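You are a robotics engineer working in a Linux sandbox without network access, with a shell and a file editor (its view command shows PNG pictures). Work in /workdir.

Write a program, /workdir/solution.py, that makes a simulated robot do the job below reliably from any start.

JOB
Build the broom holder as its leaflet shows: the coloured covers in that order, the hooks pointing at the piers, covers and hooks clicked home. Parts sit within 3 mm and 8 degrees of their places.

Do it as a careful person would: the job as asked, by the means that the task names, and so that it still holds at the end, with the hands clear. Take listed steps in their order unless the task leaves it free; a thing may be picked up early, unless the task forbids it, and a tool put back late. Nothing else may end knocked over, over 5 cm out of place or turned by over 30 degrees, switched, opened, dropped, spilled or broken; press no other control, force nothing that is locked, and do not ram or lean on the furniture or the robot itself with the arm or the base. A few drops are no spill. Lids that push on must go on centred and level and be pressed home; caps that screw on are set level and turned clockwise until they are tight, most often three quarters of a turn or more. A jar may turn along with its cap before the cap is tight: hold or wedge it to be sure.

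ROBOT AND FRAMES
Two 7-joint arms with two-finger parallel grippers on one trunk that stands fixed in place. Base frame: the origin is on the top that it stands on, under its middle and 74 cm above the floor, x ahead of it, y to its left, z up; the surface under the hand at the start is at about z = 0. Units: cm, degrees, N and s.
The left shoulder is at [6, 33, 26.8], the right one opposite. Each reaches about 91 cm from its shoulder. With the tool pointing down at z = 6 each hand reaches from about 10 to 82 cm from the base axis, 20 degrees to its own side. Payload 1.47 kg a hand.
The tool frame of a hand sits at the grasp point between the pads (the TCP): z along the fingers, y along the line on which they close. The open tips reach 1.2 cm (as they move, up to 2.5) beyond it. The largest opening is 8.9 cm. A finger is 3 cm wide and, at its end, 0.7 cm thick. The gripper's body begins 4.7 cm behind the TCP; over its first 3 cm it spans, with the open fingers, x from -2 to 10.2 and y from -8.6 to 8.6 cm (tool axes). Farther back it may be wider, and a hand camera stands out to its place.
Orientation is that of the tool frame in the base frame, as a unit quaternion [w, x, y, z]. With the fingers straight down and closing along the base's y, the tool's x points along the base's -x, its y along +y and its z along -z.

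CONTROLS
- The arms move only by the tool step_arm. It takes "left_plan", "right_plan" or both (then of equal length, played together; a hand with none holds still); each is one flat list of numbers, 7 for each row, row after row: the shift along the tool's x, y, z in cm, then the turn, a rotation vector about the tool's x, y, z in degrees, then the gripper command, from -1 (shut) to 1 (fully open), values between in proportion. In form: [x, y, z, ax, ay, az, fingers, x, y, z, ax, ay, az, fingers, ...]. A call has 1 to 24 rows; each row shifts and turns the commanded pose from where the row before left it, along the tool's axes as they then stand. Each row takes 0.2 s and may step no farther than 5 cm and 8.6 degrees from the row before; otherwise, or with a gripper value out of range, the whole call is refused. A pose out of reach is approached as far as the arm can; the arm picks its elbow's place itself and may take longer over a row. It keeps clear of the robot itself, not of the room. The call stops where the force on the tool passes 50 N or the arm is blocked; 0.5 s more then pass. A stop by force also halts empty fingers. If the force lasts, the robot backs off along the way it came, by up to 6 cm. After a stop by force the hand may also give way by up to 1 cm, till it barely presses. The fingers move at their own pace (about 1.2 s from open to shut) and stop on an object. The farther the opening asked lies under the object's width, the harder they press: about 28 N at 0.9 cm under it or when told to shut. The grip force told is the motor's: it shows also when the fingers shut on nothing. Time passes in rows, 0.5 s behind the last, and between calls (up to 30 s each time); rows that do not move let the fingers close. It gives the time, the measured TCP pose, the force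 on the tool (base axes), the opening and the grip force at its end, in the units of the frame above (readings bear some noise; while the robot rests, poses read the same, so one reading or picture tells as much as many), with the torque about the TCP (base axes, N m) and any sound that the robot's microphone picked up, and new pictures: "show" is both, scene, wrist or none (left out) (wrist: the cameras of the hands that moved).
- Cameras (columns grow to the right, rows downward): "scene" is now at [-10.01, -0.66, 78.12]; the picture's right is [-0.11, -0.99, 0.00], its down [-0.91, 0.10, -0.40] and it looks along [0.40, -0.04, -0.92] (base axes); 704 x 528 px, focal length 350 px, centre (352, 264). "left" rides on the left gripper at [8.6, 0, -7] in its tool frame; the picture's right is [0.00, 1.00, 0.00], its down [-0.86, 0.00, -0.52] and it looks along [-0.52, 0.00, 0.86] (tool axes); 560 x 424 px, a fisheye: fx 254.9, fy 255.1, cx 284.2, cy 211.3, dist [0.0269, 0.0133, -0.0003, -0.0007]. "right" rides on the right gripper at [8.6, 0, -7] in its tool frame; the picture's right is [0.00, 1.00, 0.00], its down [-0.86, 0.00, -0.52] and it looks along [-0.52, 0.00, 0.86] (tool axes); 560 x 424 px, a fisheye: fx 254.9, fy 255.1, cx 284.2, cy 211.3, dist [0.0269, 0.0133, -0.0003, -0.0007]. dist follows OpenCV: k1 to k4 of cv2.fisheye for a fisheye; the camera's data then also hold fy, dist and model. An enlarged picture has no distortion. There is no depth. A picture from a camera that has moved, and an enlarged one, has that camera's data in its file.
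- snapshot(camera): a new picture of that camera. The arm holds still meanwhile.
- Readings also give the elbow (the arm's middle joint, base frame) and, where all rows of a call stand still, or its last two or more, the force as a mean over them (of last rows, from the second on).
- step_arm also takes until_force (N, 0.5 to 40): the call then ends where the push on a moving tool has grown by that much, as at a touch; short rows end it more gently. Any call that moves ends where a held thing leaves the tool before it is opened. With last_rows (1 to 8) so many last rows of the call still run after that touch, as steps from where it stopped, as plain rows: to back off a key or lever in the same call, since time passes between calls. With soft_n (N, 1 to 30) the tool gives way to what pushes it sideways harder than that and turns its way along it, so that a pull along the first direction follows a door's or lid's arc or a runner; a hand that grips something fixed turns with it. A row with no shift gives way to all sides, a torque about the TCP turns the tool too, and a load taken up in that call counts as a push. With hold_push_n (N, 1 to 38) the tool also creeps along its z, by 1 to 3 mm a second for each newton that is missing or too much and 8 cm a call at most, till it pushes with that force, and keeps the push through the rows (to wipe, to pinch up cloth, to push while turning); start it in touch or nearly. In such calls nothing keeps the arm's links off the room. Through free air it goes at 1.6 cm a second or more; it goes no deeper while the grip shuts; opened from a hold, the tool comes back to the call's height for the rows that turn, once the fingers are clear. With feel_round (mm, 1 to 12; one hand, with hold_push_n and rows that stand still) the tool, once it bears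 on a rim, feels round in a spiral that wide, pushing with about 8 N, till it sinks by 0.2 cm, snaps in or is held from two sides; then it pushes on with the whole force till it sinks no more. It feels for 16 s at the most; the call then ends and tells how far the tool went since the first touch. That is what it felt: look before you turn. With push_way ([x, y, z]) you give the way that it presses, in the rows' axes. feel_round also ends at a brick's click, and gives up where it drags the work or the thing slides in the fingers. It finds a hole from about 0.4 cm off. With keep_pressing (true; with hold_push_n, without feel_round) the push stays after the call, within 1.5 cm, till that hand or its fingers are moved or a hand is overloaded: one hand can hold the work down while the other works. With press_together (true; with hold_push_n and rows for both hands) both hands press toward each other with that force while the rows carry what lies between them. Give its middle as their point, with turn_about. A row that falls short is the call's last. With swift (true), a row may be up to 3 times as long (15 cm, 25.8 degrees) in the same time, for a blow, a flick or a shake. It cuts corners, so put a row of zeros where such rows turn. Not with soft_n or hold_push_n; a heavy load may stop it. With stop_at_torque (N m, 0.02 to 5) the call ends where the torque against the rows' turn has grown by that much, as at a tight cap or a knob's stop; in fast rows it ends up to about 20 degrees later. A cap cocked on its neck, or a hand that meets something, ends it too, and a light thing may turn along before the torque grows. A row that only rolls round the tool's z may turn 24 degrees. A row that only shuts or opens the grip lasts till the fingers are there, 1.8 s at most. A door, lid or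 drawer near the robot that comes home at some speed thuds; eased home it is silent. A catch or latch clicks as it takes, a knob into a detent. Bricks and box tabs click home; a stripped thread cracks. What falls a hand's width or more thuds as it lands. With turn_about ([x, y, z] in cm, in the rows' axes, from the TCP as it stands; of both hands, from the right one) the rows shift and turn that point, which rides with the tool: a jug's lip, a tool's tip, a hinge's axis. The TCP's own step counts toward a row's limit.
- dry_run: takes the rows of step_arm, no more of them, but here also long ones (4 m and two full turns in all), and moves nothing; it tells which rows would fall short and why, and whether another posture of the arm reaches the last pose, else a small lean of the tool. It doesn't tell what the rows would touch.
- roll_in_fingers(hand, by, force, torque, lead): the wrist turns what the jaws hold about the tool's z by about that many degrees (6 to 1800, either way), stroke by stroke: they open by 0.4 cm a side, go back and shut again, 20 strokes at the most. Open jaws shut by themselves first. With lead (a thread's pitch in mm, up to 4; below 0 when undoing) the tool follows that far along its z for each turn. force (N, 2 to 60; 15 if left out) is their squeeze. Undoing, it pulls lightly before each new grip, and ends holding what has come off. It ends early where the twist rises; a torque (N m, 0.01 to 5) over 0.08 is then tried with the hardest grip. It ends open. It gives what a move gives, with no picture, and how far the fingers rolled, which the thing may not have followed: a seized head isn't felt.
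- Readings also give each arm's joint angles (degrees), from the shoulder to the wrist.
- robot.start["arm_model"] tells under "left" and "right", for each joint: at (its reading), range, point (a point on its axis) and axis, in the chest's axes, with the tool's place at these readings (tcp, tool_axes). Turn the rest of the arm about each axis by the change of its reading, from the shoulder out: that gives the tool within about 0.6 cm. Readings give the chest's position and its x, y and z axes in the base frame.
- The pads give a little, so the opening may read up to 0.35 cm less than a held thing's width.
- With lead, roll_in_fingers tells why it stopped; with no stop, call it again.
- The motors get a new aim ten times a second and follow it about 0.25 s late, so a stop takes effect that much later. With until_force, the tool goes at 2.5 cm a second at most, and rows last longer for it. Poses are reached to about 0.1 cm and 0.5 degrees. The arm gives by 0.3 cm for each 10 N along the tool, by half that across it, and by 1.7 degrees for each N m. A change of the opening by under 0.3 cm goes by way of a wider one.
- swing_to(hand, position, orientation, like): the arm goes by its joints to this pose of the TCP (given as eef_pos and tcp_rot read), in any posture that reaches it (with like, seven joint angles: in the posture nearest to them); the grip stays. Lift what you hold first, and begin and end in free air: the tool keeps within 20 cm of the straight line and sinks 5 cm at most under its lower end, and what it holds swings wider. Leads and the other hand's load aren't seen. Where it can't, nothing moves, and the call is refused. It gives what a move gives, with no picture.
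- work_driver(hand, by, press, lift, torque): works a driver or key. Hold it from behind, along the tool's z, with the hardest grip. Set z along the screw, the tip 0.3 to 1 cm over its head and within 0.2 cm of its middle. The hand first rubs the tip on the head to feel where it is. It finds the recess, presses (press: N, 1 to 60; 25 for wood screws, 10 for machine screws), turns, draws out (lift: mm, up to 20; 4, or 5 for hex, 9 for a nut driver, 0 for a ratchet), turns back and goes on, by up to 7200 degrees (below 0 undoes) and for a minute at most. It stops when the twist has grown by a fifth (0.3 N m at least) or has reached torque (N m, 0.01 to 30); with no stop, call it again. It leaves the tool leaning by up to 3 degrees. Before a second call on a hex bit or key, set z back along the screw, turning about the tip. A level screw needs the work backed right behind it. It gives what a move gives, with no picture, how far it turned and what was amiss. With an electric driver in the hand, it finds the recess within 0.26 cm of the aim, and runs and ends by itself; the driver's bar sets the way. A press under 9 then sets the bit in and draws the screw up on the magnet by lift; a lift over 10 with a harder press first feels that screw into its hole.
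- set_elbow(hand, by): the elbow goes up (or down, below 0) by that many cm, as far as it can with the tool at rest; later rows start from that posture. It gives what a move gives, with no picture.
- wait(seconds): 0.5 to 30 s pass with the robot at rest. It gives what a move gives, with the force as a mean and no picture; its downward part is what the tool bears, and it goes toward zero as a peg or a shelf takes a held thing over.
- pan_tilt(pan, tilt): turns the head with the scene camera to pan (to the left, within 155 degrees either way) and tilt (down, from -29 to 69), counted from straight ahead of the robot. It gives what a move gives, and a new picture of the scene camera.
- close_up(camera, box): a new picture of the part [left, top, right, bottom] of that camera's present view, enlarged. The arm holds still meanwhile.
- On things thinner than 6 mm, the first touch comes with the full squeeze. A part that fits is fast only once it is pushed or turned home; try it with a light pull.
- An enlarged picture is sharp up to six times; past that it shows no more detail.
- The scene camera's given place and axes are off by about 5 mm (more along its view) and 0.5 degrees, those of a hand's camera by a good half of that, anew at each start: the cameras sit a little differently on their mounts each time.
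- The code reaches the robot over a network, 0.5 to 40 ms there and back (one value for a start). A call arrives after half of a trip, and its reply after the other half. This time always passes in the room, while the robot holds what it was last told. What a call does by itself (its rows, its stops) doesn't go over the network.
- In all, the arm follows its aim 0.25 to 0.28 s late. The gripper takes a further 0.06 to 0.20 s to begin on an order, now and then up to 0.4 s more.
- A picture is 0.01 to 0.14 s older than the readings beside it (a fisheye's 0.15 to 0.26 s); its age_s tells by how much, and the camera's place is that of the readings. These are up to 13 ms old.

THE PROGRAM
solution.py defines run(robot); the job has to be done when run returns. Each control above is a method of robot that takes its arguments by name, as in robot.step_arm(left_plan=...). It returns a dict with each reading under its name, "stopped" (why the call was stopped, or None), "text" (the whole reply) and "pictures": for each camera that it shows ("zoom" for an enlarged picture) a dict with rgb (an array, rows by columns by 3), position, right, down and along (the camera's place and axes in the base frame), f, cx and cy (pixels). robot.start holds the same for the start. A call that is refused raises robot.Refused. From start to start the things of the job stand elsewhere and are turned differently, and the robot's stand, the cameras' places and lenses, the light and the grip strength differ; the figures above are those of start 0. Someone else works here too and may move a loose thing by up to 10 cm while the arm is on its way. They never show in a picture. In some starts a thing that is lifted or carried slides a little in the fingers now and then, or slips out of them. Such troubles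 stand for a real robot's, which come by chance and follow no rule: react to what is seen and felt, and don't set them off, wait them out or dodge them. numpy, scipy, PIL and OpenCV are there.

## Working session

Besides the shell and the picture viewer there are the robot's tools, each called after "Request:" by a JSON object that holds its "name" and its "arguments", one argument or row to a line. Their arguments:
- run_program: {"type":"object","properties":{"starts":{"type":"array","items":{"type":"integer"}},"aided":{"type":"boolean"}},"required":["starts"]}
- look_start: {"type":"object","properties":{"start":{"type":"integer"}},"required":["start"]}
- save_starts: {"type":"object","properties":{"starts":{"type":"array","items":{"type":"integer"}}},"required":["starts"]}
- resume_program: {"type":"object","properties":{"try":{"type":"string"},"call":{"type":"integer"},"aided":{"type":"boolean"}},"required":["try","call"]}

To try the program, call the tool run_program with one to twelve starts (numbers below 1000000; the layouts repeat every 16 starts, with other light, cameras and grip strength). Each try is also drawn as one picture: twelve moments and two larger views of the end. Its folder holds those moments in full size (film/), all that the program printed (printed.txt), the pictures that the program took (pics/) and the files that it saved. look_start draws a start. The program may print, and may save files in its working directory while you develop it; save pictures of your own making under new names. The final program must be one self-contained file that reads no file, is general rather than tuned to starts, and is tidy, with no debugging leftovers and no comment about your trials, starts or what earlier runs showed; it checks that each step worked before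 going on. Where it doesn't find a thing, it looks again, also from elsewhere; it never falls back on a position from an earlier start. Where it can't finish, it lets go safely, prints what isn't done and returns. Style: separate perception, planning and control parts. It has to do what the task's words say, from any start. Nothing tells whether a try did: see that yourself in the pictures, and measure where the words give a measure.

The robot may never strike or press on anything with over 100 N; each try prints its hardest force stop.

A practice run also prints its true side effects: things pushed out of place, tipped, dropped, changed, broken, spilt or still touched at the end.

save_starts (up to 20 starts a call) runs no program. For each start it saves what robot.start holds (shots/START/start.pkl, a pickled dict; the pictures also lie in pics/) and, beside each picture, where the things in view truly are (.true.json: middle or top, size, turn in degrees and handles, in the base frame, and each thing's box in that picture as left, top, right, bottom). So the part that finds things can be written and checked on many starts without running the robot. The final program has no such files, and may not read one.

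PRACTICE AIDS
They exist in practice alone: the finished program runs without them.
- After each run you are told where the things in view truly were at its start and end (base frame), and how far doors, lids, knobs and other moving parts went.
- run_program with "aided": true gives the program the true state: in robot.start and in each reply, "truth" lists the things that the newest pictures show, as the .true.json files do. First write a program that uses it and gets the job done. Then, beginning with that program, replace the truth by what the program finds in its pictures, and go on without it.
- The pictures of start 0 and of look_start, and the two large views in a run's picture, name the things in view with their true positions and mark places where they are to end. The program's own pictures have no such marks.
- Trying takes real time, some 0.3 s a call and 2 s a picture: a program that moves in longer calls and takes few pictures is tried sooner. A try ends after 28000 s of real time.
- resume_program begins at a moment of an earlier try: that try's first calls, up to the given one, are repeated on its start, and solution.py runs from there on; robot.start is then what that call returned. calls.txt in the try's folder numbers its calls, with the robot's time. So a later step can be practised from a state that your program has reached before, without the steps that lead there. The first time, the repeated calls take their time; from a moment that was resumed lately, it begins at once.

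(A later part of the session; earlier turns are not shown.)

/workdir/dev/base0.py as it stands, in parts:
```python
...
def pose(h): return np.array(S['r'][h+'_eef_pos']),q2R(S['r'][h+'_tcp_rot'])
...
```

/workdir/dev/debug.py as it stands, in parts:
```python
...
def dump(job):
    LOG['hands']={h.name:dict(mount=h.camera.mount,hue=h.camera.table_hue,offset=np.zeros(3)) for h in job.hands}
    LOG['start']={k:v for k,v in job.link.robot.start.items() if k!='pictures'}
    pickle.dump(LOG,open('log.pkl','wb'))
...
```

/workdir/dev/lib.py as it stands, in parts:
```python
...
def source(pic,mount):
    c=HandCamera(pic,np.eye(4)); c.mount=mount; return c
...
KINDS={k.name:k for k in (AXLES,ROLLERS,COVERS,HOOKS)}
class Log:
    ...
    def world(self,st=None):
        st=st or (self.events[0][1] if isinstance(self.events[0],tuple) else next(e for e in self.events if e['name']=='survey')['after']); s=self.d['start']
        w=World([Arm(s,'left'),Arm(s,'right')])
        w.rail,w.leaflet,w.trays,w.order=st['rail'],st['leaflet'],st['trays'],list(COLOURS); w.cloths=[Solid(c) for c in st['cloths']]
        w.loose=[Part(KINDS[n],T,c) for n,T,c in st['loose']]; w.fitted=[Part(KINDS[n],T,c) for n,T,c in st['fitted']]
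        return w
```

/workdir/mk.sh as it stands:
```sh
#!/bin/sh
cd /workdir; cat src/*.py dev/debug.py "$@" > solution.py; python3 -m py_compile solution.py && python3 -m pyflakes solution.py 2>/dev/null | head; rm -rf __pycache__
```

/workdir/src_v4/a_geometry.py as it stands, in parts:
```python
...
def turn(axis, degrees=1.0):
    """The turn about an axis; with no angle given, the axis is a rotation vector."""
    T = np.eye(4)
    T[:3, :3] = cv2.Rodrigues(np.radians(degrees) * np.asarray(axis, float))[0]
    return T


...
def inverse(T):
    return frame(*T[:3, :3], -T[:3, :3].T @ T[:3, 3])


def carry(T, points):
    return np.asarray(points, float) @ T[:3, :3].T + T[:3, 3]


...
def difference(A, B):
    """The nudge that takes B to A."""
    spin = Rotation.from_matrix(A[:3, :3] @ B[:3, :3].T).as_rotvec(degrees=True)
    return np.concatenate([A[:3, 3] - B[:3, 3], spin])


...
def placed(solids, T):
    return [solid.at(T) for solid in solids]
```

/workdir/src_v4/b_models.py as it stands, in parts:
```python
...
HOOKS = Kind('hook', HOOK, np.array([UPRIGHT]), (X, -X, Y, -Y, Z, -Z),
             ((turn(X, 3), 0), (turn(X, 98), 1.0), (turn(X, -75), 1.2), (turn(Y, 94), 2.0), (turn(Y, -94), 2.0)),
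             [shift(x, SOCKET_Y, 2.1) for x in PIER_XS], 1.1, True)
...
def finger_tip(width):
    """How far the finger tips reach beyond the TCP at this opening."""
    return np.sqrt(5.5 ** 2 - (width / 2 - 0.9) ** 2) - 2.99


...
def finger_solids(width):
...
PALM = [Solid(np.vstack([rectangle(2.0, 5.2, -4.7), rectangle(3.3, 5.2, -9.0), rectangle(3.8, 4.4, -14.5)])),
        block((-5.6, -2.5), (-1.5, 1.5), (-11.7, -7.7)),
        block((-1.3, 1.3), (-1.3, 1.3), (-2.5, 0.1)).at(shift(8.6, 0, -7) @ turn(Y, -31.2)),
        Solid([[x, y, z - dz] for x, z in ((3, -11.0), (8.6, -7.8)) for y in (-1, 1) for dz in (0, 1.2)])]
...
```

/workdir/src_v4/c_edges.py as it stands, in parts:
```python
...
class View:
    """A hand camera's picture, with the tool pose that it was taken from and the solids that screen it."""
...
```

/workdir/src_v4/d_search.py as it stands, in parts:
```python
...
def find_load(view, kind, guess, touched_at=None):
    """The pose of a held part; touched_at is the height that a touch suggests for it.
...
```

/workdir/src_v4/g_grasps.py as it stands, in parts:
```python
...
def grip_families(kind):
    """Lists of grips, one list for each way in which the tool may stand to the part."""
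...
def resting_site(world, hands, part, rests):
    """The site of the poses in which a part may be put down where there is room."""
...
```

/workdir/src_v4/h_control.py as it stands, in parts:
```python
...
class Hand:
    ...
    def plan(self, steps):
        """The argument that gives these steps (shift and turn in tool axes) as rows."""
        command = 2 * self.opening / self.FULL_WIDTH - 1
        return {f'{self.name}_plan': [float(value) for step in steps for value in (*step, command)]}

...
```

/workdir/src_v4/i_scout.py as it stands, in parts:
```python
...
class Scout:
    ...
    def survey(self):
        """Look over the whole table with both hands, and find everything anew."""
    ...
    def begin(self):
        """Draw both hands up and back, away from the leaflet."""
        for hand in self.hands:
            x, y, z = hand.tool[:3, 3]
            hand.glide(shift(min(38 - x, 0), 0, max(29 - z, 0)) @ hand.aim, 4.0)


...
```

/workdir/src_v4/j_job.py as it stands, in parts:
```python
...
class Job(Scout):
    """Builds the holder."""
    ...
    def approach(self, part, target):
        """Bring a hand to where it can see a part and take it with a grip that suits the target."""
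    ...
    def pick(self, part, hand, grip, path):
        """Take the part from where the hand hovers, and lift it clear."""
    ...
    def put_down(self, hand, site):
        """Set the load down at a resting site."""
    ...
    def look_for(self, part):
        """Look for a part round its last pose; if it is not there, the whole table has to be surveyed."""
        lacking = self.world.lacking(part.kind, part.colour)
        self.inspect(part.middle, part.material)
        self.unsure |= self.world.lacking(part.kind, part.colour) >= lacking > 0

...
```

```bash
cd /workdir && cat > dev/u1.py <<'E'
exec(open('/workdir/dev/lib.py').read())
pat=sys.argv[1] if len(sys.argv)>1 else '0[123]*'
for f in sorted(glob.glob(f'/workdir/runs/{pat}/log.pkl')):
    try: d=pickle.load(open(f,'rb'))
    except Exception: continue
    ev=d['events']
    if not ev or not isinstance(ev[0],dict): continue
    for n,e in enumerate(ev):
        if e['name']!='put_down' or not e['load'] or e['load'][0][0]!='hook': continue
        sl=[k for k in range(n,min(n+8,len(ev))) if ev[k]['name']=='sight_load']
        nx=next((x for x in ev[n:] if x['name']=='inspect'),None)
        if not sl or not nx or 'after' not in nx: continue
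        s=ev[sl[0]]; v=next(v for v in d['views'] if v['tag']==s['tag']); held=s['load'][0][1]; P=v['tool']@held
        if P[2,2]<0.9: continue
        new=nx['after']['loose'][len(nx['before']['loose']):]
        best=max(s['fits'],key=lambda x:x[4]); dd=difference(s['fits'][0][3],s['fits'][0][2]); rot=dd[3:]@P[:3,:3]
        out=' '.join(f'up {T[2,2]:.2f} nose {T[2,1]:.2f} dir {np.degrees(np.arctan2((T[:3,2]@P[:3,0]),(T[:3,2]@P[:3,1]))):.0f}' if T[2,2]<0.9 else 'STANDS' for _,T,_ in new)
        g=inverse(held); tipc=carry(g,(0,0,finger_tip(v['width'])))
        print(f.split('/')[-2],e['tag'],'close',g[:3,1].round(1),'along',g[:3,2].round(2),'tip',tipc.round(1),'w',v['width'],'drot',rot.round(1),'floor %.1f'%(P[2,3]),'->',out)
E
timeout 580 python3 dev/u1.py
```

```text
010_start108 put_down149 close [0. 1. 0.] along [ 0.5   0.   -0.87] tip [0.2 0.5 3.7] w 1.9 drot [ 0.5 -1.5  0. ] floor 9.8 -> STANDS
010_start108 put_down212 close [0. 1. 0.] along [-0.87  0.   -0.5 ] tip [0.7 0.  2. ] w 0.8 drot [ 0.6 -0.6 -0.1] floor 9.9 -> 
016_start227 put_down170 close [ 0. -1.  0.] along [ 0.87  0.   -0.5 ] tip [-0.2  0.5  2.7] w 1.9 drot [-0.  -1.   0.1] floor 9.8 -> STANDS
016_start227 put_down201 close [0. 1. 0.] along [-0.87  0.   -0.5 ] tip [0.1 0.5 2.8] w 1.9 drot [-0.1 -0.1  0.1] floor 9.8 -> STANDS
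016_start227 put_down251 close [ 0. -1.  0.] along [-0.71  0.   -0.71] tip [0.7 0.  1.5] w 0.8 drot [-0.  -0.2  0. ] floor 9.8 -> up -0.08 nose 0.06 dir -61
016_start227 put_down266 close [ 0. -1.  0.] along [-0.71  0.   -0.71] tip [0.8 0.  1.8] w 0.8 drot [-0.  0. -0.] floor 9.8 -> up 0.26 nose -0.97 dir -19
016_start227 put_down276 close [-1.  0.  0.] along [ 0.    0.71 -0.71] tip [0.  0.2 2.7] w 1.2 drot [ 1.  0. -0.] floor 9.8 -> up 0.27 nose -0.96 dir 1
016_start227 put_down292 close [-1.  0.  0.] along [ 0.    0.5  -0.87] tip [ 0.  -0.1  2.2] w 1.2 drot [ 0.4 -0.1  0. ] floor 9.8 -> up 0.26 nose -0.97 dir 0
016_start227 put_down308 close [-1.  0.  0.] along [ 0.    0.5  -0.87] tip [ 0.  -0.1  2.5] w 1.2 drot [ 0.7 -0.   0. ] floor 9.8 -> up 0.26 nose -0.96 dir 31
016_start227 put_down320 close [1. 0. 0.] along [ 0.    0.87 -0.5 ] tip [0.  0.8 3. ] w 1.2 drot [ 0.7 -0.  -0.1] floor 9.8 -> STANDS
016_start228 put_down141 close [0. 1. 0.] along [ 0.26  0.   -0.97] tip [0.2 0.5 4.1] w 1.9 drot [-0.1 -0.3  0. ] floor 9.8 -> up 0.25 nose -0.97 dir -0
016_start228 put_down222 close [0. 1. 0.] along [-0.71  0.   -0.71] tip [0.3 0.5 3.5] w 1.9 drot [-0.  -0.4 -0.1] floor 9.8 -> STANDS
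016_start228 put_down276 close [ 0. -1.  0.] along [ 0.87  0.   -0.5 ] tip [-0.4  0.5  2.8] w 1.9 drot [-0.1  0.2  0.1] floor 9.8 -> STANDS
016_start229 put_down179 close [-0. -1.  0.] along [-0.47 -0.   -0.88] tip [1.  0.6 4. ] w 1.9 drot [-0.1  0.2  0. ] floor 9.8 -> STANDS
016_start230 put_down192 close [1. 0. 0.] along [ 0.    0.87 -0.5 ] tip [0.  0.5 3.3] w 1.2 drot [ 0.6 -0.  -0. ] floor 9.8 -> STANDS
020_start231 put_down198 close [-0. -1. -0.] along [-0.47  0.01 -0.88] tip [ 1.1 -0.   2.3] w 0.8 drot [-0.1  0.1  0. ] floor 9.8 -> up -0.07 nose 0.03 dir -60
020_start231 put_down235 close [1. 0. 0.] along [ 0.   -0.7  -0.71] tip [0.  0.6 1.8] w 1.2 drot [-0.6  0.1  0. ] floor 9.8 -> up 0.26 nose -0.97 dir -0
020_start234 put_down190 close [1. 0. 0.] along [ 0.01 -0.02 -1.  ] tip [-0.   0.3  3.4] w 1.2 drot [-0.1  0.  -0. ] floor 9.9 -> up -0.01 nose 1.00 dir 1
024_start232 put_down192 close [-1.  0.  0.] along [ 0.   -0.86 -0.5 ] tip [0.  0.6 2.1] w 1.2 drot [-0.9 -0.2  0. ] floor 9.8 -> up 0.26 nose -0.97 dir 0
024_start236 put_down184 close [-1.  0.  0.] along [ 0.   -0.87 -0.5 ] tip [0.  0.5 2. ] w 1.3 drot [ 0.7 -0.1 -0. ] floor 9.9 -> STANDS
028_start235 put_down177 close [ 0. -1.  0.] along [ 0.86  0.   -0.5 ] tip [-0.7  0.   1.9] w 0.8 drot [ 0.  -0.4  0.1] floor 9.8 -> STANDS
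028_start239 put_down288 close [0. 1. 0.] along [-0.87  0.   -0.5 ] tip [0.3 0.5 2.8] w 1.9 drot [0.1 0.4 0.1] floor 9.8 -> STANDS
029_start233 put_down200 close [ 0. -1.  0.] along [ 0.87  0.   -0.5 ] tip [-0.3  0.5  3. ] w 1.9 drot [-0.3  0.2  0.1] floor 9.8 -> STANDS
031_start240 put_down185 close [ 0. -1.  0.] along [ 0.7   0.   -0.71] tip [-0.6  0.5  2.8] w 1.9 drot [ 0.3  0.5 -0.1] floor 9.9 -> STANDS
031_start240 put_down205 close [ 0. -1.  0.] along [ 0.86  0.   -0.5 ] tip [-0.9  0.   2. ] w 0.8 drot [0.1 0.4 0.1] floor 9.8 -> up 0.26 nose -0.97 dir -6
031_start240 put_down215 close [1. 0. 0.] along [ 0.    0.87 -0.5 ] tip [0.  0.8 3. ] w 1.2 drot [ 0.3  0.  -0. ] floor 9.9 -> up 0.25 nose -0.97 dir -0
031_start240 put_down236 close [1. 0. 0.] along [ 0.    0.87 -0.5 ] tip [0.  0.6 3. ] w 1.2 drot [ 0.1  0.1 -0. ] floor 9.8 -> up 0.26 nose -0.97 dir -1
031_start240 put_down257 close [1. 0. 0.] along [ 0.    0.87 -0.5 ] tip [0.  0.7 3.2] w 1.2 drot [ 0.1  0.2 -0. ] floor 9.8 -> up 0.26 nose -0.97 dir -0
031_start240 put_down278 close [1. 0. 0.] along [ 0.    0.86 -0.5 ] tip [0.  0.8 3. ] w 1.2 drot [ 0.9  0.  -0.1] floor 9.9 -> up 0.25 nose -0.97 dir 0
031_start240 put_down299 close [-1.  0.  0.] along [ 0.    0.7  -0.71] tip [0.  0.1 2.5] w 1.2 drot [ 0.4  0.1 -0.1] floor 9.8 -> up 0.26 nose -0.97 dir -1
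031_start240 put_down309 close [1. 0. 0.] along [ 0.    0.86 -0.5 ] tip [0.  0.7 3. ] w 1.2 drot [ 0.1 -0.  -0. ] floor 9.8 -> up 0.25 nose -0.97 dir 0
031_start240 put_down330 close [1. 0. 0.] along [ 0.    0.87 -0.5 ] tip [0.  0.6 3.1] w 1.2 drot [-0.1 -0.  -0. ] floor 9.9 -> up 0.25 nose -0.97 dir 0
031_start240 put_down351 close [1. 0. 0.] along [ 0.    0.87 -0.5 ] tip [0.  0.7 3. ] w 1.2 drot [ 0.2  0.2 -0. ] floor 9.9 -> up 0.25 nose -0.97 dir 0
031_start242 put_down171 close [1. 0. 0.] along [ 0.    0.71 -0.71] tip [0.  0.3 2.8] w 1.2 drot [-0.4  0.2  0. ] floor 9.8 -> up 0.25 nose -0.97 dir -0
031_start242 put_down181 close [-1.  0.  0.] along [ 0.    0.71 -0.71] tip [0.  0.3 2.6] w 1.2 drot [ 1. -0. -0.] floor 9.8 -> up 0.26 nose -0.97 dir -4
031_start242 put_down191 close [1. 0. 0.] along [ 0.    0.87 -0.5 ] tip [0.  0.8 3. ] w 1.2 drot [0.2 0.1 0. ] floor 9.8 -> up 0.26 nose -0.97 dir 4
031_start242 put_down201 close [-1.  0.  0.] along [ 0.    0.5  -0.87] tip [ 0.  -0.3  2. ] w 1.2 drot [-1.3 -0.1  0. ] floor 9.9 -> up 0.26 nose -0.97 dir -0
031_start242 put_down211 close [1. 0. 0.] along [ 0.    0.86 -0.5 ] tip [0.  0.8 3. ] w 1.2 drot [-0.   0.1 -0.1] floor 9.8 -> STANDS
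031_start251 put_down225 close [1. 0. 0.] along [ 0.    0.71 -0.71] tip [0.  0.3 3.2] w 1.2 drot [ 0.5  0.2 -0. ] floor 9.8 -> up 0.27 nose -0.96 dir 0
031_start251 put_down235 close [-1.  0.  0.] along [ 0.    0.71 -0.71] tip [0.  0.3 2.6] w 1.2 drot [ 0.4 -0.2 -0. ] floor 9.8 -> up 0.26 nose -0.97 dir -30
```

```bash
cd /workdir && cat > dev/exp12.py <<'E'
def build(self):
    self.begin(); self.survey(); self.unsure=False; world=self.world
    full=grip_families(HOOKS)
    xs=[f for f in full if abs(f[0].pose[0,1])>0.9 and 0.6<f[0].pose[1,2]<0.9 and f[0].pose[2,2]<0]
    ys=[[g for g in f if g.width<1] for f in full if abs(f[0].pose[1,1])>0.9 and 0.6<abs(f[0].pose[0,2])<0.9 and f[0].pose[2,2]<0]
    ys=[f for f in ys if f]
    hs=[[g for g in f if g.width>1.8] for f in full if abs(f[0].pose[1,1])>0.9 and 0.4<abs(f[0].pose[0,2])<0.9 and f[0].pose[2,2]<0]
    hs=[f for f in hs if f]
    global grip_families_
    orig=globals()['grip_families']; spot=np.array([42,-52,2.])
    for name,fams,lean in [('x',xs,-1.5)]*4+[('x',xs,-3.5)]*2+[('x',xs,0)]*2+[('y',ys,-1.5)]*3+[('h',hs,-1.5)]*2:
        while self.mislaid: self.look_for(self.mislaid.pop())
        cand=sorted((p for p in world.loose if p.kind is HOOKS),key=lambda p:np.linalg.norm(p.middle-spot))
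        globals()['grip_families']=lambda k: fams if k is HOOKS else orig(k)
        try:
            for p in cand:
                site=resting_site(world,self.hands,p,((turn(X,lean),0),)); plan=self.approach(p,site)
                if plan: break
            else: print('no plan',name); continue
            was=p.pose[2,2]; self.pick(p,*plan); globals()['grip_families']=orig
            self.put_down(plan[0],site); spot=self.mislaid[-1].middle; self.look_for(self.mislaid.pop())
            print(name,lean,'was %.2f'%was,plan[1].pose[:3,2].round(2),'->',world.loose[-1].pose[2,:3].round(2),(world.loose[-1].middle-spot).round(1))
        except Setback as e: print(e)
        finally: globals()['grip_families']=orig
Job.build=build
E
sed -i '/global grip_families_/d' dev/exp12.py; ./mk.sh dev/exp12.py
```

```text
(no output)
```

Request:
{"name": "run_program", "arguments": {
  "starts": [242],
  "aided": true
}}

```text
start 242: the program ran to its end; ended at 927 s after 525 calls; force stops 0; side effects: none; picture: runs/032_start242/film.png
truly, at the start (base frame, cm): holder rail middle [36.8, -18.7, 3.5], turned -88.0 degrees; steel axle middle [28.3, 20.1, 2.9], turned -90.0 degrees; rubber roller middle [47.5, -4.6, 1.4], turned 90.0 degrees; steel axle middle [28.3, 15.7, 2.9], turned -90.0 degrees; rubber roller middle [49.8, -12.1, 1.4], turned 157.0 degrees; steel axle middle [28.3, 11.3, 2.9], turned -90.0 degrees; rubber roller middle [14.6, 22.1, 1.4], turned 46.0 degrees; steel axle middle [28.3, 6.9, 2.9], turned -90.0 degrees; rubber roller middle [11.3, 9.2, 1.4], turned -171.0 degrees; red cover middle [46.3, -57.7, 1.0], turned -62.0 degrees; yellow cover middle [47.3, -47.3, 1.0], turned -90.0 degrees; green cover middle [40.3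, -55.7, 1.0], turned -90.0 degrees; blue cover middle [40.3, -47.3, 1.0], turned -90.0 degrees; cloth hook middle [23.2, -39.1, 2.3], turned -59.0 degrees; cloth hook middle [17.7, -52.8, 2.3], turned -10.0 degrees; cloth hook middle [29.3, -59.4, 2.7], turned -126.0 degrees
truly, at the end (base frame, cm): holder rail middle [36.8, -18.7, 3.5], turned -88.0 degrees; steel axle middle [28.3, 20.1, 2.9], turned -90.0 degrees; rubber roller middle [47.5, -4.6, 1.4], turned 90.0 degrees; steel axle middle [28.3, 15.7, 2.9], turned -90.0 degrees; rubber roller middle [49.8, -12.1, 1.4], turned 157.0 degrees; steel axle middle [28.3, 11.3, 2.9], turned -90.0 degrees; rubber roller middle [14.6, 22.1, 1.4], turned 46.0 degrees; steel axle middle [28.3, 6.9, 2.9], turned -90.0 degrees; rubber roller middle [11.3, 9.2, 1.4], turned -171.0 degrees; red cover middle [46.3, -57.7, 1.0], turned -63.0 degrees; yellow cover middle [47.4, -47.3, 1.0], turned -90.0 degrees; green cover middle [40.4, -55.7, 1.0], turned -90.0 degrees; blue cover middle [40.4, -47.3, 1.0], turned -90.0 degrees; cloth hook middle [20.8, -2.6, 0.7], turned -29.0 degrees; cloth hook middle [12.1, -60.1, 2.3], turned 0.0 degrees; cloth hook middle [29.3, -59.4, 2.7], turned -127.0 degrees
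x -1.5 was 1.00 [ 0.    0.71 -0.71] -> [0.   0.01 1.  ] [0.1 0.1 0. ]
x -1.5 was 1.00 [ 0.    0.71 -0.71] -> [0. 0. 1.] [0.1 0.2 0. ]
x -1.5 was 1.00 [ 0.    0.71 -0.71] -> [-0.  0.  1.] [-0.   0.2  0. ]
x -1.5 was 1.00 [ 0.    0.71 -0.71] -> [ 0.01 -0.97  0.26] [ 0.  -3.3 -1.4]
x -3.5 was 0.26 [ 0.    0.71 -0.71] -> [-0.01 -0.97  0.26] [-0.  -1.1 -1.5]
x -3.5 was 0.26 [ 0.    0.71 -0.71] -> [-0.01 -0.01  1.  ] [-0.1  0.2  0. ]
x 0 was 1.00 [ 0.    0.71 -0.71] -> [ 0. -0.  1.] [-0. -0.  0.]
x 0 was 1.00 [ 0.    0.71 -0.71] -> [-0.    0.01  1.  ] [ 0.1 -0.   0. ]
y -1.5 was 1.00 [-0.71  0.   -0.71] -> [-0.01 -0.97  0.26] [ 1.3  1.9 -1.5]
y -1.5 was 1.00 [-0.71  0.   -0.71] -> [-0. -0.  1.] [-0.1 -0.1  0. ]
y -1.5 was 1.00 [ 0.71  0.   -0.71] -> [ 0.01 -0.    1.  ] [-0.  -0.1  0.1]
h -1.5 was 1.00 [-0.5   0.   -0.87] -> [-0.01 -0.01  1.  ] [-0.1 -0.1  0. ]
h -1.5 was 1.00 [ 0.5   0.   -0.87] -> [ 0.01 -0.01  1.  ] [ 0.1 -0.1 -0. ]
Not done: 4 of the axles are not fitted.
Not done: 4 of the rollers are not fitted.
Not done: 4 of the covers are not fitted.
Not done: 5 of the hooks are not fitted.
```

```bash
cd /workdir && grep -A5 "put_down#" runs/032_start242/trace.txt | grep -v "REFUSED\|^--\|look_for\|inspect" | cut -c1-190 | head -60
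```

```text
[ 368 c142 v41] put_down#9 right 
[ 393 c149 v41]  bring#10 right  -> T[ 48.   -34.1    0.01]
[ 396 c151 v42]  sight_load#11 right -> d[-0.   -0.03  0.09  0.11 -0.16  0.06] share 0.90/0.90 n1 w1.2 tilt43 TRUE [ -0.71 -12.75 -11.13] [4.8, 3.8, 1.1]
[ 449 c176 v47] put_down#17 right 
[ 459 c178 v47]  bring#18 right  -> T[ 48.   -34.1    0.01]
[ 462 c180 v48]  sight_load#19 right -> d[ 0.   -0.04 -0.01 -0.71  0.08  0.02] share 0.91/0.91 n1 w1.2 tilt43 TRUE [ -0.76 -12.82 -11.08] [4.8, 3.8, 1.1]
[ 467 c182 v48]      touch step_arm 2.5 [ 48.06 -33.5    4.61] F [-0.9, 0.3, 1.0]
[ 519 c205 v53] put_down#25 right 
[ 527 c207 v53]  bring#26 right  -> T[ 48.   -34.1    0.01]
[ 531 c209 v54]  sight_load#27 right -> d[ 0.01 -0.05 -0.   -0.84  0.   -0.02] share 0.90/0.90 n1 w1.2 tilt43 TRUE [ -0.77 -12.81 -11.04] [4.8, 3.8, 1.1]
[ 536 c211 v54]      touch step_arm 2.5 [ 47.97 -33.44   4.68] F [0.1, 0.0, 0.9]
[ 595 c234 v59] put_down#33 right 
[ 603 c236 v59]  bring#34 right  -> T[ 48.   -34.1    0.01]
[ 608 c238 v60]  sight_load#35 right -> d[ 0.    0.43 -0.02  7.42 -0.04 -0.06] share 0.86/0.86 n43 w1.2 tilt43 TRUE [ -0.72 -13.02 -10.97] [4.8, 3.8, 1.1]
[ 617 c240 v60]  bring#36 right  -> T[ 48.   -34.1    0.01]
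[ 622 c242 v61]  sight_load#37 right -> d[ 0.    0.02 -0.02  0.41 -0.07 -0.05] share 0.79/0.85 n43 w1.2 tilt51 TRUE [ -0.71 -12.82 -11.05] [4.8, 3.8, 1.1]
[ 628 c244 v61]      touch step_arm 2.5 [ 48.03 -33.3    4.77] F [0.3, -0.2, 0.3]
[ 676 c266 v66] put_down#43 right 
[ 684 c269 v66]  bring#44 right  -> T[ 48.   -34.02   0.02]
[ 688 c271 v67]  sight_load#45 right -> d[ 0.01 -0.23 -0.1  -4.72 -0.23 -0.06] share 0.83/0.88 n43 w1.2 tilt42 TRUE [ -0.71 -12.8  -10.94] [4.8, 3.8, 1.1]
[ 693 c273 v67]      touch step_arm 2.5 [ 47.99 -33.05   5.01] F [-0.2, 0.4, 0.3]
[ 754 c296 v72] put_down#51 right 
[ 763 c299 v72]  bring#52 right  -> T[ 48.   -34.02   0.02]
[ 767 c301 v73]  sight_load#53 right -> d[-0.    0.    0.02 -1.01 -0.02  0.06] share 0.88/0.88 n1 w1.2 tilt41 TRUE [ -0.68 -12.85 -11.09] [4.8, 3.8, 1.1]
[ 773 c303 v73]      touch step_arm 2.5 [ 47.98 -32.99   4.8 ] F [-0.3, 0.6, 0.7]
[ 831 c327 v78] put_down#59 right 
[ 839 c329 v78]  bring#60 right  -> T[ 48.   -34.16   0.  ]
[ 842 c331 v79]  sight_load#61 right -> d[-0.    0.02  0.07 -0.42 -0.08  0.01] share 0.86/0.86 n1 w1.2 tilt45 TRUE [ -0.65 -12.88 -11.18] [4.8, 3.8, 1.1]
[ 849 c333 v79]      touch step_arm 2.5 [ 47.99 -33.49   4.56] F [0.5, 0.7, 0.4]
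[ 905 c358 v84] put_down#67 right 
[ 913 c360 v84]  bring#68 right  -> T[ 48.   -34.16   0.  ]
[ 918 c362 v85]  sight_load#69 right -> d[ 0.   -0.08  0.03 -1.24 -0.07  0.  ] share 0.86/0.87 n43 w1.2 tilt45 TRUE [ -0.69 -12.74 -11.1 ] [4.8, 3.8, 1.1]
[ 924 c364 v85]      touch step_arm 2.5 [ 48.03 -33.38   4.64] F [0.0, 0.1, -0.3]
[ 979 c388 v90] put_down#77 right 
[ 985 c390 v90]  bring#78 right  -> T[19.3  -4.85  0.01]
[ 988 c392 v91]  sight_load#79 right -> d[ 0.06 -0.04 -0.05 -0.96 -2.41  0.08] share 0.82/0.82 n1 w0.8 tilt45 TRUE [-0.05  0.03 -0.2 ] [1.6, 2.3, 4.5]
[ 992 c394 v91]      touch step_arm 2.5 [21.61 -6.03  3.6 ] F [0.1, 0.6, 0.6]
[1066 c418 v96] put_down#88 right 
[1077 c420 v96]  bring#89 right  -> T[ 12.   -60.4    0.01]
[1081 c422 v97]  sight_load#90 right -> d[ 0.03 -0.   -0.1   0.04 -0.45 -0.01] share 0.85/0.85 n1 w0.8 tilt45 TRUE [0.01 0.01 0.04] [1.6, 2.3, 4.5]
[1085 c424 v97]      touch step_arm 2.5 [ 14.46 -60.33   3.51] F [-0.4, -0.6, 0.5]
[1141 c446 v102] put_down#96 right 
[1150 c448 v102]  bring#97 right  -> T[ 12.   -60.4    0.01]
[1154 c450 v103]  sight_load#98 right -> d[ 0.02 -0.    0.    0.02  0.07 -0.06] share 0.83/0.83 n1 w0.8 tilt45 TRUE [ 0.    0.04 -0.05] [1.6, 2.3, 4.5]
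[1160 c452 v103]      touch step_arm 2.5 [  9.48 -60.38   3.45] F [-0.6, -0.7, 0.7]
[1216 c474 v108] put_down#104 right 
[1226 c476 v108]  bring#105 right  -> T[ 12.   -60.4    0.01]
[1230 c478 v109]  sight_load#106 right -> d[ 0.01 -0.   -0.01 -0.1  -0.34  0.12] share 0.93/0.93 n1 w1.9 tilt30 TRUE [ 0.03  0.01 -0.04] [1.6, 2.3, 4.5]
[1234 c480 v109]      touch step_arm 2.5 [ 12.91 -59.75   5.77] F [0.3, -0.1, -0.3]
[1281 c501 v114] put_down#112 right 
[1290 c503 v114]  bring#113 right  -> T[ 12.   -60.4    0.01]
[1294 c505 v115]  sight_load#114 right -> d[-0.01 -0.   -0.05 -0.05  0.18  0.01] share 0.93/0.93 n1 w1.9 tilt30 TRUE [ 0.01  0.05 -0.01] [1.6, 2.3, 4.5]
[1300 c507 v115]      touch step_arm 2.5 [ 11.01 -59.7    5.77] F [0.4, 0.5, 0.1]
```

```bash
cd /workdir && cat > dev/u2.py <<'E'
exec(open('/workdir/dev/lib.py').read())
# all sight_load views with truth: errors of prior / first fit / chosen
import copy
out=[]
for f in sorted(glob.glob('/workdir/runs/0[1-9]*/log.pkl')):
    run=f.split('/')[-2]
    if run<'016': continue
    try: L=Log(run)
    except Exception: continue
    ev=L.events
    if not ev or not isinstance(ev[0],dict): continue
    for n,e in enumerate(ev):
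        if e['name']!='sight_load' or not e['load'] or 'fits' not in e: continue
        k=next((k for k,v in enumerate(L.d['views']) if v['tag']==e['tag']),None)
        if k is None: continue
        raw=L.d['views'][k]; kind=KINDS[e['load'][0][0]]; prior=raw['tool']@e['load'][0][1]
        t=raw['truth']; t=(t['things'] if isinstance(t,dict) else t) or []
        m=carry(prior,kind.shape.middle); t=[x for x in t if kind.name in x['name'] and np.linalg.norm(x['centre']-m)<2.5]
        h=L.d['hands'][raw['hand']]
        out.append(dict(run=run,tag=e['tag'],kind=kind.name,prior=prior,raw=raw,hand=h,p0={k:v for k,v in next(x for x in L.d['views'] if x['hand']==raw['hand'])['pic'].items()},truth=t[0] if t else None,fits=e['fits'],prev=ev[n-1]['name']))
pickle.dump(out,open('/workdir/dev/loads.pkl','wb')); print(len(out),sum(o['truth'] is not None for o in out))
print(next(o['truth'] for o in out if o['truth'] and o['kind']=='hook'))
E
timeout 580 python3 dev/u2.py; ls -la dev/loads.pkl
```

```text
543 451
{'name': 'cloth hook', 'centre': [42.2, -1.4, 12.1], 'size': [1.6, 2.3, 4.5], 'yaw': 143.0, 'tilt': 0, 'foot_top_z': [9.8, 14.3]}
-rw-r--r-- 1 agent agent 191714153 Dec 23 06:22 dev/loads.pkl
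```

```bash
cd /workdir && cat > dev/u3.py <<'E'
exec(open('/workdir/dev/lib.py').read())
D=pickle.load(open('/workdir/dev/loads.pkl','rb'))
def view_of(o):
    v=o['raw']; src=source(dict(o['p0'],rgb=np.zeros((424,560,3))),o['hand']['mount']); src.table_hue=o['hand']['hue']
    w=View(dict(v['pic'],rgb=cv2.imdecode(v['png'],1)),v['tool'],src,placed(finger_solids(v['width'])+PALM[:1],v['tool'])); w.index=0; return w
def err(o,T):
    k=KINDS[o['kind']]; t=o['truth']; tilt=np.degrees(np.arccos(np.clip(T[2,2] if k is HOOKS else abs(T[2,2]),-1,1)))
    c=carry(T,k.shape.corners)[:,2]
    return f"d{(carry(T,k.shape.middle)-t['centre']).round(2)} tilt {tilt:4.1f} foot {c.min()-t['foot_top_z'][0]:5.2f}"
if __name__=='__main__':
  for i,o in enumerate(D):
    if o['kind']==sys.argv[1] and o['truth'] and len(o['fits'])>1:
        k=KINDS[o['kind']]; v=view_of(o); T=find_load(v,k,o['prior']); g=inverse(o['prior'])@v.tool
        print(i,o['run'],o['tag'],o['prev'][:5],'y',g[:3,1].round(0),'z',g[:3,2].round(2),'true tilt',o['truth']['tilt'],'\n     prior',err(o,o['prior']),'| first',err(o,o['fits'][0][3]),'| chosen',err(o,T))
E
timeout 580 python3 dev/u3.py hook
```

```text
22 016_start227 sight_load253 bring y [-0. -1. -0.] z [-0.71 -0.   -0.71] true tilt 0 
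     prior d[0.04 0.02 0.23] tilt  0.2 foot  0.28 | first d[0.04 0.02 0.12] tilt  0.2 foot  0.16 | chosen d[ 0.03  0.04 -0.04] tilt  8.3 foot -0.02
25 016_start227 sight_load278 bring y [-1.  0. -0.] z [-0.    0.71 -0.71] true tilt 1 
     prior d[0.   0.02 0.07] tilt  0.2 foot  0.12 | first d[-0.    0.03  0.02] tilt  0.7 foot  0.06 | chosen d[-0.05  0.11 -0.  ] tilt  5.6 foot -0.02
27 016_start227 sight_load294 bring y [-1. -0.  0.] z [ 0.    0.5  -0.87] true tilt 1 
     prior d[-0.01  0.04  0.1 ] tilt  0.1 foot  0.05 | first d[-0.01  0.04  0.09] tilt  0.3 foot  0.03 | chosen d[-0.08  0.01 -0.1 ] tilt 12.5 foot -0.25
29 016_start227 sight_load310 bring y [-1. -0. -0.] z [-0.    0.5  -0.87] true tilt 1 
     prior d[ 0.02 -0.03  0.15] tilt  0.2 foot  0.10 | first d[ 0.01 -0.03  0.08] tilt  0.7 foot  0.02 | chosen d[-0.08 -0.09 -0.07] tilt  7.7 foot -0.20
30 016_start227 sight_load312 bring y [-1.  0.  0.] z [-0.    0.38 -0.93] true tilt 8 
     prior d[-0.08 -0.01 -0.17] tilt  0.2 foot -0.02 | first d[-0.07 -0.01 -0.16] tilt  0.2 foot -0.02 | chosen d[-0.1  -0.01 -0.21] tilt  4.5 foot -0.11
45 016_start228 sight_load143 bring y [ 0.  1. -0.] z [ 0.26  0.   -0.97] true tilt 2 
     prior d[ 0.09 -0.11  0.35] tilt  0.3 foot  0.30 | first d[ 0.1  -0.12  0.27] tilt  0.4 foot  0.22 | chosen d[ 0.07 -0.08 -0.08] tilt  0.7 foot -0.13
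50 016_start228 sight_load176 bring y [1. 0. 0.] z [ 0.   -0.5  -0.87] true tilt 0 
     prior d[ 0.04 -0.03 -0.03] tilt  0.2 foot  0.02 | first d[ 0.03 -0.03 -0.01] tilt  0.9 foot  0.04 | chosen d[-0.01 -0.03 -0.12] tilt  5.2 foot -0.06
54 016_start228 sight_load250 bring y [-1. -0. -0.] z [-0.    0.97 -0.26] true tilt 75 
     prior d[ 0.01 -0.02  0.06] tilt 74.8 foot  1.04 | first d[ 0.01 -0.01  0.02] tilt 74.7 foot  1.00 | chosen d[ 0.04  0.05 -0.12] tilt 75.3 foot  0.86
57 016_start228 sight_load287 bring y [ 1. -0.  0.] z [-0.  0. -1.] true tilt 0 
     prior d[ 0.14 -0.01  0.27] tilt  0.1 foot  0.22 | first d[ 0.15 -0.    0.18] tilt  0.2 foot  0.13 | chosen d[ 0.07 -0.01 -0.03] tilt  2.0 foot -0.08
97 016_start230 sight_load170 bring y [-1. -0.  0.] z [ 0.    0.26 -0.97] true tilt 1 
     prior d[0.06 0.06 0.07] tilt  0.1 foot  0.12 | first d[0.06 0.07 0.03] tilt  0.2 foot  0.08 | chosen d[0.08 0.08 0.08] tilt  5.6 foot  0.14
98 016_start230 sight_load172 bring y [-1.  0. -0.] z [ 0.    0.35 -0.94] true tilt 5 
     prior d[0.1  0.09 0.05] tilt  0.3 foot  0.19 | first d[0.1  0.09 0.04] tilt  0.1 foot  0.19 | chosen d[-0.01  0.02 -0.04] tilt  8.8 foot  0.02
100 016_start230 sight_load177 push y [-1. -0. -0.] z [-0.    0.19 -0.98] true tilt 4 
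     prior d[-0.07 -0.05 -0.01] tilt  0.2 foot  0.04 | first d[-0.07 -0.05 -0.01] tilt  0.5 foot  0.03 | chosen d[-0.07 -0.05 -0.01] tilt  0.5 foot  0.03
101 016_start230 sight_load180 push y [-1. -0.  0.] z [-0.    0.18 -0.98] true tilt 5 
     prior d[-0.04 -0.05 -0.06] tilt  0.2 foot  0.09 | first d[-0.03 -0.05 -0.05] tilt  0.2 foot  0.10 | chosen d[-0.03 -0.05 -0.05] tilt  0.2 foot  0.10
102 016_start230 sight_load183 push y [-1. -0.  0.] z [-0.    0.18 -0.98] true tilt 5 
     prior d[-0.03  0.04 -0.07] tilt  0.1 foot  0.08 | first d[-0.02  0.04 -0.07] tilt  0.1 foot  0.08 | chosen d[-0.02  0.04 -0.07] tilt  0.1 foot  0.08
104 016_start230 sight_load203 bring y [ 1. -0.  0.] z [ 0. -0. -1.] true tilt 0 
     prior d[ 0.03 -0.01  0.34] tilt  0.1 foot  0.39 | first d[ 0.01 -0.04  0.16] tilt  1.4 foot  0.19 | chosen d[ 0.05 -0.01 -0.01] tilt  0.7 foot  0.03
122 020_start231 sight_load175 push y [-0. -1. -0.] z [-0.7   0.   -0.71] true tilt 0 
     prior d[-0.03  0.08 -0.03] tilt  0.1 foot  0.02 | first d[-0.02  0.09 -0.05] tilt  0.1 foot -0.00 | chosen d[-0.01  0.13 -0.15] tilt 14.5 foot -0.12
123 020_start231 sight_load178 push y [-0. -1. -0.] z [-0.51  0.01 -0.86] true tilt 14 
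     prior d[ 0.03  0.08 -0.19] tilt  0.1 foot -0.04 | first d[ 0.04  0.1  -0.19] tilt  1.2 foot -0.04 | chosen d[ 0.04  0.1  -0.19] tilt  1.2 foot -0.04
124 020_start231 sight_load181 push y [-0. -1. -0.] z [-0.49  0.01 -0.87] true tilt 15 
     prior d[ 0.03  0.11 -0.21] tilt  0.1 foot -0.06 | first d[ 0.03  0.12 -0.21] tilt  0.6 foot -0.07 | chosen d[ 0.03  0.12 -0.21] tilt  0.6 foot -0.07
125 020_start231 sight_load184 push y [-0. -1. -0.] z [-0.48  0.01 -0.88] true tilt 16 
     prior d[ 0.01  0.09 -0.19] tilt  0.1 foot -0.04 | first d[ 0.01  0.1  -0.2 ] tilt  0.3 foot -0.05 | chosen d[ 0.01  0.1  -0.2 ] tilt  0.3 foot -0.05
126 020_start231 sight_load187 push y [-0. -1. -0.] z [-0.47  0.01 -0.88] true tilt 16 
     prior d[-0.    0.11 -0.2 ] tilt  0.1 foot -0.05 | first d[-0.    0.11 -0.2 ] tilt  0.3 foot -0.05 | chosen d[-0.    0.11 -0.2 ] tilt  0.3 foot -0.05
127 020_start231 sight_load190 push y [-0. -1. -0.] z [-0.47  0.01 -0.88] true tilt 16 
     prior d[ 0.07  0.13 -0.2 ] tilt  0.2 foot -0.05 | first d[ 0.06  0.13 -0.19] tilt  0.2 foot -0.04 | chosen d[ 0.06  0.13 -0.19] tilt  0.2 foot -0.04
128 020_start231 sight_load193 push y [-0. -1. -0.] z [-0.47  0.01 -0.88] true tilt 16 
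     prior d[ 0.01  0.13 -0.18] tilt  0.1 foot -0.03 | first d[ 0.01  0.13 -0.17] tilt  0.1 foot -0.02 | chosen d[ 0.01  0.13 -0.17] tilt  0.1 foot -0.02
129 020_start231 sight_load196 push y [-0. -1. -0.] z [-0.47  0.01 -0.88] true tilt 16 
     prior d[ 0.06  0.12 -0.14] tilt  0.1 foot -0.09 | first d[ 0.07  0.12 -0.14] tilt  0.2 foot -0.09 | chosen d[ 0.07  0.12 -0.14] tilt  0.2 foot -0.09
147 020_start232 sight_load141 bring y [1. 0. 0.] z [-0.  0. -1.] true tilt 1 
     prior d[ 0.03 -0.01  0.25] tilt  0.3 foot  0.30 | first d[ 0.03 -0.01  0.09] tilt  0.4 foot  0.14 | chosen d[-0.03 -0.01 -0.07] tilt  1.9 foot -0.02
180 020_start234 sight_load162 bring y [ 1. -0. -0.] z [-0.  0. -1.] true tilt 5 
     prior d[ 0.58 -1.74 -0.18] tilt  0.1 foot -0.13 | first d[ 0.58 -1.75 -0.19] tilt  0.4 foot -0.14 | chosen d[ 0.57 -1.68 -1.59] tilt  1.9 foot -1.56
182 020_start234 sight_load167 push y [1. 0. 0.] z [ 0.   -0.03 -1.  ] true tilt 3 
     prior d[ 0.6  -1.69 -1.61] tilt  0.2 foot -1.56 | first d[ 0.61 -1.69 -1.61] tilt  0.3 foot -1.56 | chosen d[ 0.61 -1.69 -1.61] tilt  0.3 foot -1.56
183 020_start234 sight_load170 push y [1. 0. 0.] z [ 0.   -0.03 -1.  ] true tilt 3 
     prior d[ 0.55 -1.68 -1.52] tilt  0.3 foot -1.47 | first d[ 0.55 -1.68 -1.53] tilt  0.3 foot -1.48 | chosen d[ 0.55 -1.68 -1.53] tilt  0.3 foot -1.48
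184 020_start234 sight_load173 push y [1. 0. 0.] z [ 0.   -0.03 -1.  ] true tilt 3 
     prior d[ 0.62 -1.73 -1.6 ] tilt  0.3 foot -1.55 | first d[ 0.62 -1.73 -1.59] tilt  0.3 foot -1.55 | chosen d[ 0.62 -1.73 -1.59] tilt  0.3 foot -1.55
185 020_start234 sight_load176 push y [1. 0. 0.] z [ 0.   -0.03 -1.  ] true tilt 3 
     prior d[ 0.61 -1.7  -1.6 ] tilt  0.0 foot -1.45 | first d[ 0.61 -1.7  -1.61] tilt  0.0 foot -1.46 | chosen d[ 0.61 -1.7  -1.61] tilt  0.0 foot -1.46
186 020_start234 sight_load179 push y [1. 0. 0.] z [ 0.   -0.03 -1.  ] true tilt 3 
     prior d[ 0.58 -1.64 -1.64] tilt  0.6 foot -1.59 | first d[ 0.59 -1.66 -1.56] tilt  0.2 foot -1.51 | chosen d[ 0.59 -1.66 -1.56] tilt  0.2 foot -1.51
187 020_start234 sight_load182 push y [1. 0. 0.] z [ 0.   -0.02 -1.  ] true tilt 3 
     prior d[ 0.59 -1.62 -1.53] tilt  0.2 foot -1.48 | first d[ 0.59 -1.62 -1.53] tilt  0.2 foot -1.48 | chosen d[ 0.59 -1.62 -1.53] tilt  0.2 foot -1.48
188 020_start234 sight_load185 push y [1. 0. 0.] z [ 0.   -0.02 -1.  ] true tilt 2 
     prior d[ 0.56 -1.65 -1.76] tilt  0.2 foot -1.71 | first d[ 0.54 -1.58 -1.88] tilt  1.3 foot -1.85 | chosen d[ 0.57 -1.65 -1.54] tilt  0.8 foot -1.49
189 020_start234 sight_load188 push y [1. 0. 0.] z [ 0.01 -0.01 -1.  ] true tilt 3 
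     prior d[ 0.61 -1.66 -1.47] tilt  0.1 foot -1.42 | first d[ 0.61 -1.65 -1.48] tilt  0.1 foot -1.43 | chosen d[ 0.61 -1.65 -1.48] tilt  0.1 foot -1.43
228 024_start235 sight_load151 bring y [1. 0. 0.] z [-0.  0. -1.] true tilt 1 
     prior d[-0.22  0.    0.17] tilt  0.3 foot  0.21 | first d[-0.23 -0.01  0.24] tilt  0.9 foot  0.29 | chosen d[-0.15  0.   -0.25] tilt  1.6 foot -0.23
230 024_start235 sight_load156 push y [1. 0. 0.] z [ 0.   -0.03 -1.  ] true tilt 1 
     prior d[-0.16 -0.05 -0.24] tilt  0.1 foot -0.19 | first d[-0.16 -0.05 -0.24] tilt  0.2 foot -0.19 | chosen d[-0.16 -0.05 -0.24] tilt  0.2 foot -0.19
231 024_start235 sight_load159 push y [1. 0. 0.] z [ 0.   -0.03 -1.  ] true tilt 1 
     prior d[-0.19 -0.01 -0.21] tilt  0.2 foot -0.16 | first d[-0.19 -0.02 -0.21] tilt  0.3 foot -0.16 | chosen d[-0.19 -0.02 -0.21] tilt  0.3 foot -0.16
232 024_start235 sight_load162 push y [ 1.  0. -0.] z [ 0.   -0.03 -1.  ] true tilt 1 
     prior d[-0.15 -0.04 -0.27] tilt  0.3 foot -0.22 | first d[-0.15 -0.04 -0.27] tilt  0.3 foot -0.22 | chosen d[-0.15 -0.04 -0.27] tilt  0.3 foot -0.22
270 024_start237 sight_load173 push y [ 1.  0. -0.] z [-0.   -0.22 -0.97] true tilt 1 
     prior d[-0.08 -0.   -0.09] tilt  0.3 foot -0.04 | first d[-0.08 -0.01 -0.09] tilt  0.5 foot -0.04 | chosen d[-0.08 -0.01 -0.09] tilt  0.5 foot -0.04
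327 028_start239 sight_load161 bring y [-1.  0.  0.] z [ 0.    0.5  -0.87] true tilt 1 
     prior d[-0.16  0.01  0.07] tilt  0.1 foot  0.01 | first d[-0.15 -0.01  0.1 ] tilt  1.1 foot  0.04 | chosen d[-0.    0.   -0.28] tilt  8.7 foot -0.42
328 028_start239 sight_load163 bring y [-1.  0. -0.] z [ 0.    0.36 -0.93] true tilt 9 
     prior d[-0.01 -0.02 -0.37] tilt  0.2 foot -0.22 | first d[-0.03 -0.02 -0.37] tilt  0.6 foot -0.22 | chosen d[ 0.27 -0.01 -0.6 ] tilt 12.4 foot -0.55
334 028_start239 sight_load245 bring y [ 0.  1. -0.] z [-1. -0.  0.] true tilt 94 
     prior d[-0.05  0.07  0.01] tilt 93.9 foot  0.17 | first d[-0.04  0.07  0.03] tilt 93.2 foot  0.18 | chosen d[-0.04  0.07  0.03] tilt 93.2 foot  0.18
335 028_start239 sight_load254 bring y [ 0. -1. -0.] z [-0.71 -0.   -0.71] true tilt 1 
     prior d[ 0.03 -0.05  0.01] tilt  0.0 foot  0.06 | first d[ 0.04 -0.05 -0.02] tilt  0.0 foot  0.03 | chosen d[ 0.04 -0.08 -0.2 ] tilt  7.9 foot -0.19
336 028_start239 sight_load261 bring y [ 0. -1. -0.] z [-0.8  0.  -0.6] true tilt 86 
     prior d[-0.03 -0.2   0.06] tilt 94.1 foot  0.33 | first d[-0.03 -0.13  0.16] tilt 92.0 foot  0.39 | chosen d[-0.03 -0.06 -0.16] tilt 91.6 foot  0.07
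355 029_start233 sight_load153 bring y [-1. -0. -0.] z [-0.    0.5  -0.87] true tilt 0 
     prior d[-0.14 -0.03 -0.07] tilt  0.1 foot -0.02 | first d[-0.13 -0.05 -0.07] tilt  0.2 foot -0.03 | chosen d[0.2  0.   0.52] tilt 17.4 foot  0.46
357 029_start233 sight_load158 push y [-1.  0. -0.] z [ 0.01  0.2  -0.98] true tilt 18 
     prior d[0.41 0.11 0.56] tilt  0.3 foot  0.81 | first d[0.41 0.11 0.56] tilt  0.3 foot  0.81 | chosen d[ 0.22  0.08 -0.14] tilt 15.3 foot  0.17
359 029_start233 sight_load164 push y [-1.  0.  0.] z [-0.    0.46 -0.89] true tilt 2 
     prior d[ 0.19  0.01 -0.1 ] tilt  0.2 foot -0.06 | first d[ 0.17 -0.   -0.09] tilt  0.4 foot -0.04 | chosen d[ 0.17 -0.   -0.09] tilt  0.4 foot -0.04
360 029_start233 sight_load167 push y [-1.  0.  0.] z [-0.    0.47 -0.88] true tilt 2 
     prior d[ 0.22 -0.04 -0.13] tilt  0.1 foot -0.08 | first d[ 0.21 -0.04 -0.13] tilt  0.2 foot -0.08 | chosen d[ 0.21 -0.04 -0.13] tilt  0.2 foot -0.08
366 029_start233 sight_load225 bring y [1. 0. 0.] z [0.   0.87 0.5 ] true tilt 75 
     prior d[ 0.   -0.09  0.02] tilt 75.0 foot  1.00 | first d[-0.02 -0.11  0.14] tilt 75.4 foot  1.12 | chosen d[ 0.02 -0.07 -0.97] tilt 78.5 foot -0.07
388 029_start234 sight_load176 bring y [1. 0. 0.] z [-0.   -0.5  -0.87] true tilt 0 
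     prior d[-0.06  0.06  0.03] tilt  0.2 foot -0.02 | first d[-0.06  0.06  0.03] tilt  0.1 foot -0.03 | chosen d[-0.02 -0.04 -0.01] tilt  6.4 foot -0.06
408 029_start235 sight_load173 push y [ 1.  0. -0.] z [-0.   -0.24 -0.97] true tilt 1 
     prior d[-0.13  0.04 -0.13] tilt  0.2 foot -0.09 | first d[-0.13  0.04 -0.14] tilt  0.3 foot -0.09 | chosen d[-0.13  0.04 -0.14] tilt  0.3 foot -0.09
409 029_start235 sight_load176 push y [ 1.  0. -0.] z [-0.   -0.23 -0.97] true tilt 2 
     prior d[-0.09 -0.01 -0.08] tilt  0.2 foot -0.03 | first d[-0.09 -0.02 -0.08] tilt  0.1 foot -0.03 | chosen d[-0.09 -0.02 -0.08] tilt  0.1 foot -0.03
410 029_start235 sight_load179 push y [ 1.  0. -0.] z [-0.   -0.23 -0.97] true tilt 2 
     prior d[-0.09  0.01 -0.13] tilt  0.1 foot -0.08 | first d[-0.08  0.01 -0.12] tilt  0.1 foot -0.07 | chosen d[-0.08  0.01 -0.12] tilt  0.1 foot -0.07
428 031_start240 sight_load155 bring y [-0. -1. -0.] z [-0.5  -0.   -0.87] true tilt 0 
     prior d[-0.02 -0.07  0.09] tilt  0.2 foot  0.04 | first d[-0.04 -0.05  0.08] tilt  0.4 foot  0.02 | chosen d[-0.04 -0.05  0.08] tilt  0.4 foot  0.02
470 031_start241 sight_load158 push y [1. 0. 0.] z [ 0.    0.02 -1.  ] true tilt 1 
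     prior d[-0.06  0.03 -0.05] tilt  0.1 foot -0.10 | first d[-0.05  0.03 -0.04] tilt  0.0 foot -0.09 | chosen d[-0.05  0.03 -0.04] tilt  0.0 foot -0.09
513 031_start251 sight_load137 push y [1. 0. 0.] z [ 0.   -0.48 -0.87] true tilt 1 
     prior d[-0.18 -0.01 -0.13] tilt  0.1 foot -0.08 | first d[-0.19 -0.01 -0.15] tilt  0.7 foot -0.10 | chosen d[-0.19 -0.01 -0.15] tilt  0.7 foot -0.10
514 031_start251 sight_load140 push y [1. 0. 0.] z [ 0.   -0.47 -0.88] true tilt 2 
     prior d[-0.16  0.01 -0.15] tilt  0.2 foot -0.10 | first d[-0.15  0.01 -0.14] tilt  0.2 foot -0.09 | chosen d[-0.15  0.01 -0.14] tilt  0.2 foot -0.09
515 031_start251 sight_load143 push y [1. 0. 0.] z [ 0.   -0.47 -0.88] true tilt 1 
     prior d[-0.15 -0.05 -0.07] tilt  0.1 foot -0.12 | first d[-0.15 -0.05 -0.07] tilt  0.2 foot -0.12 | chosen d[-0.15 -0.05 -0.07] tilt  0.2 foot -0.12
524 031_start251 sight_load237 bring y [-1.  0. -0.] z [-0.    0.71 -0.71] true tilt 2 
     prior d[ 0.03 -0.    0.1 ] tilt  3.1 foot  0.12 | first d[0.01 0.01 0.01] tilt  3.5 foot  0.02 | chosen d[ 0.02 -0.14 -0.12] tilt  5.4 foot -0.07
525 031_start251 sight_load239 bring y [-1. -0.  0.] z [-0.    0.81 -0.59] true tilt 11 
     prior d[ 0.06 -0.16 -0.1 ] tilt  3.0 foot  0.02 | first d[ 0.06 -0.16 -0.09] tilt  3.1 foot  0.03 | chosen d[ 0.06 -0.16 -0.09] tilt  3.1 foot  0.03
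526 031_start251 sight_load248 bring y [-1.  0.  0.] z [ 0.    0.5  -0.87] true tilt 1 
     prior d[0.03 0.04 0.31] tilt  0.1 foot  0.36 | first d[0.03 0.06 0.28] tilt  0.4 foot  0.32 | chosen d[ 0.18  0.06 -0.19] tilt  8.8 foot -0.23
528 031_start251 sight_load253 push y [-1. -0.  0.] z [-0.    0.36 -0.93] true tilt 9 
     prior d[ 0.07  0.01 -0.15] tilt  0.2 foot -0.01 | first d[ 0.07  0.01 -0.15] tilt  0.2 foot -0.00 | chosen d[ 0.07  0.01 -0.15] tilt  0.2 foot -0.00
```

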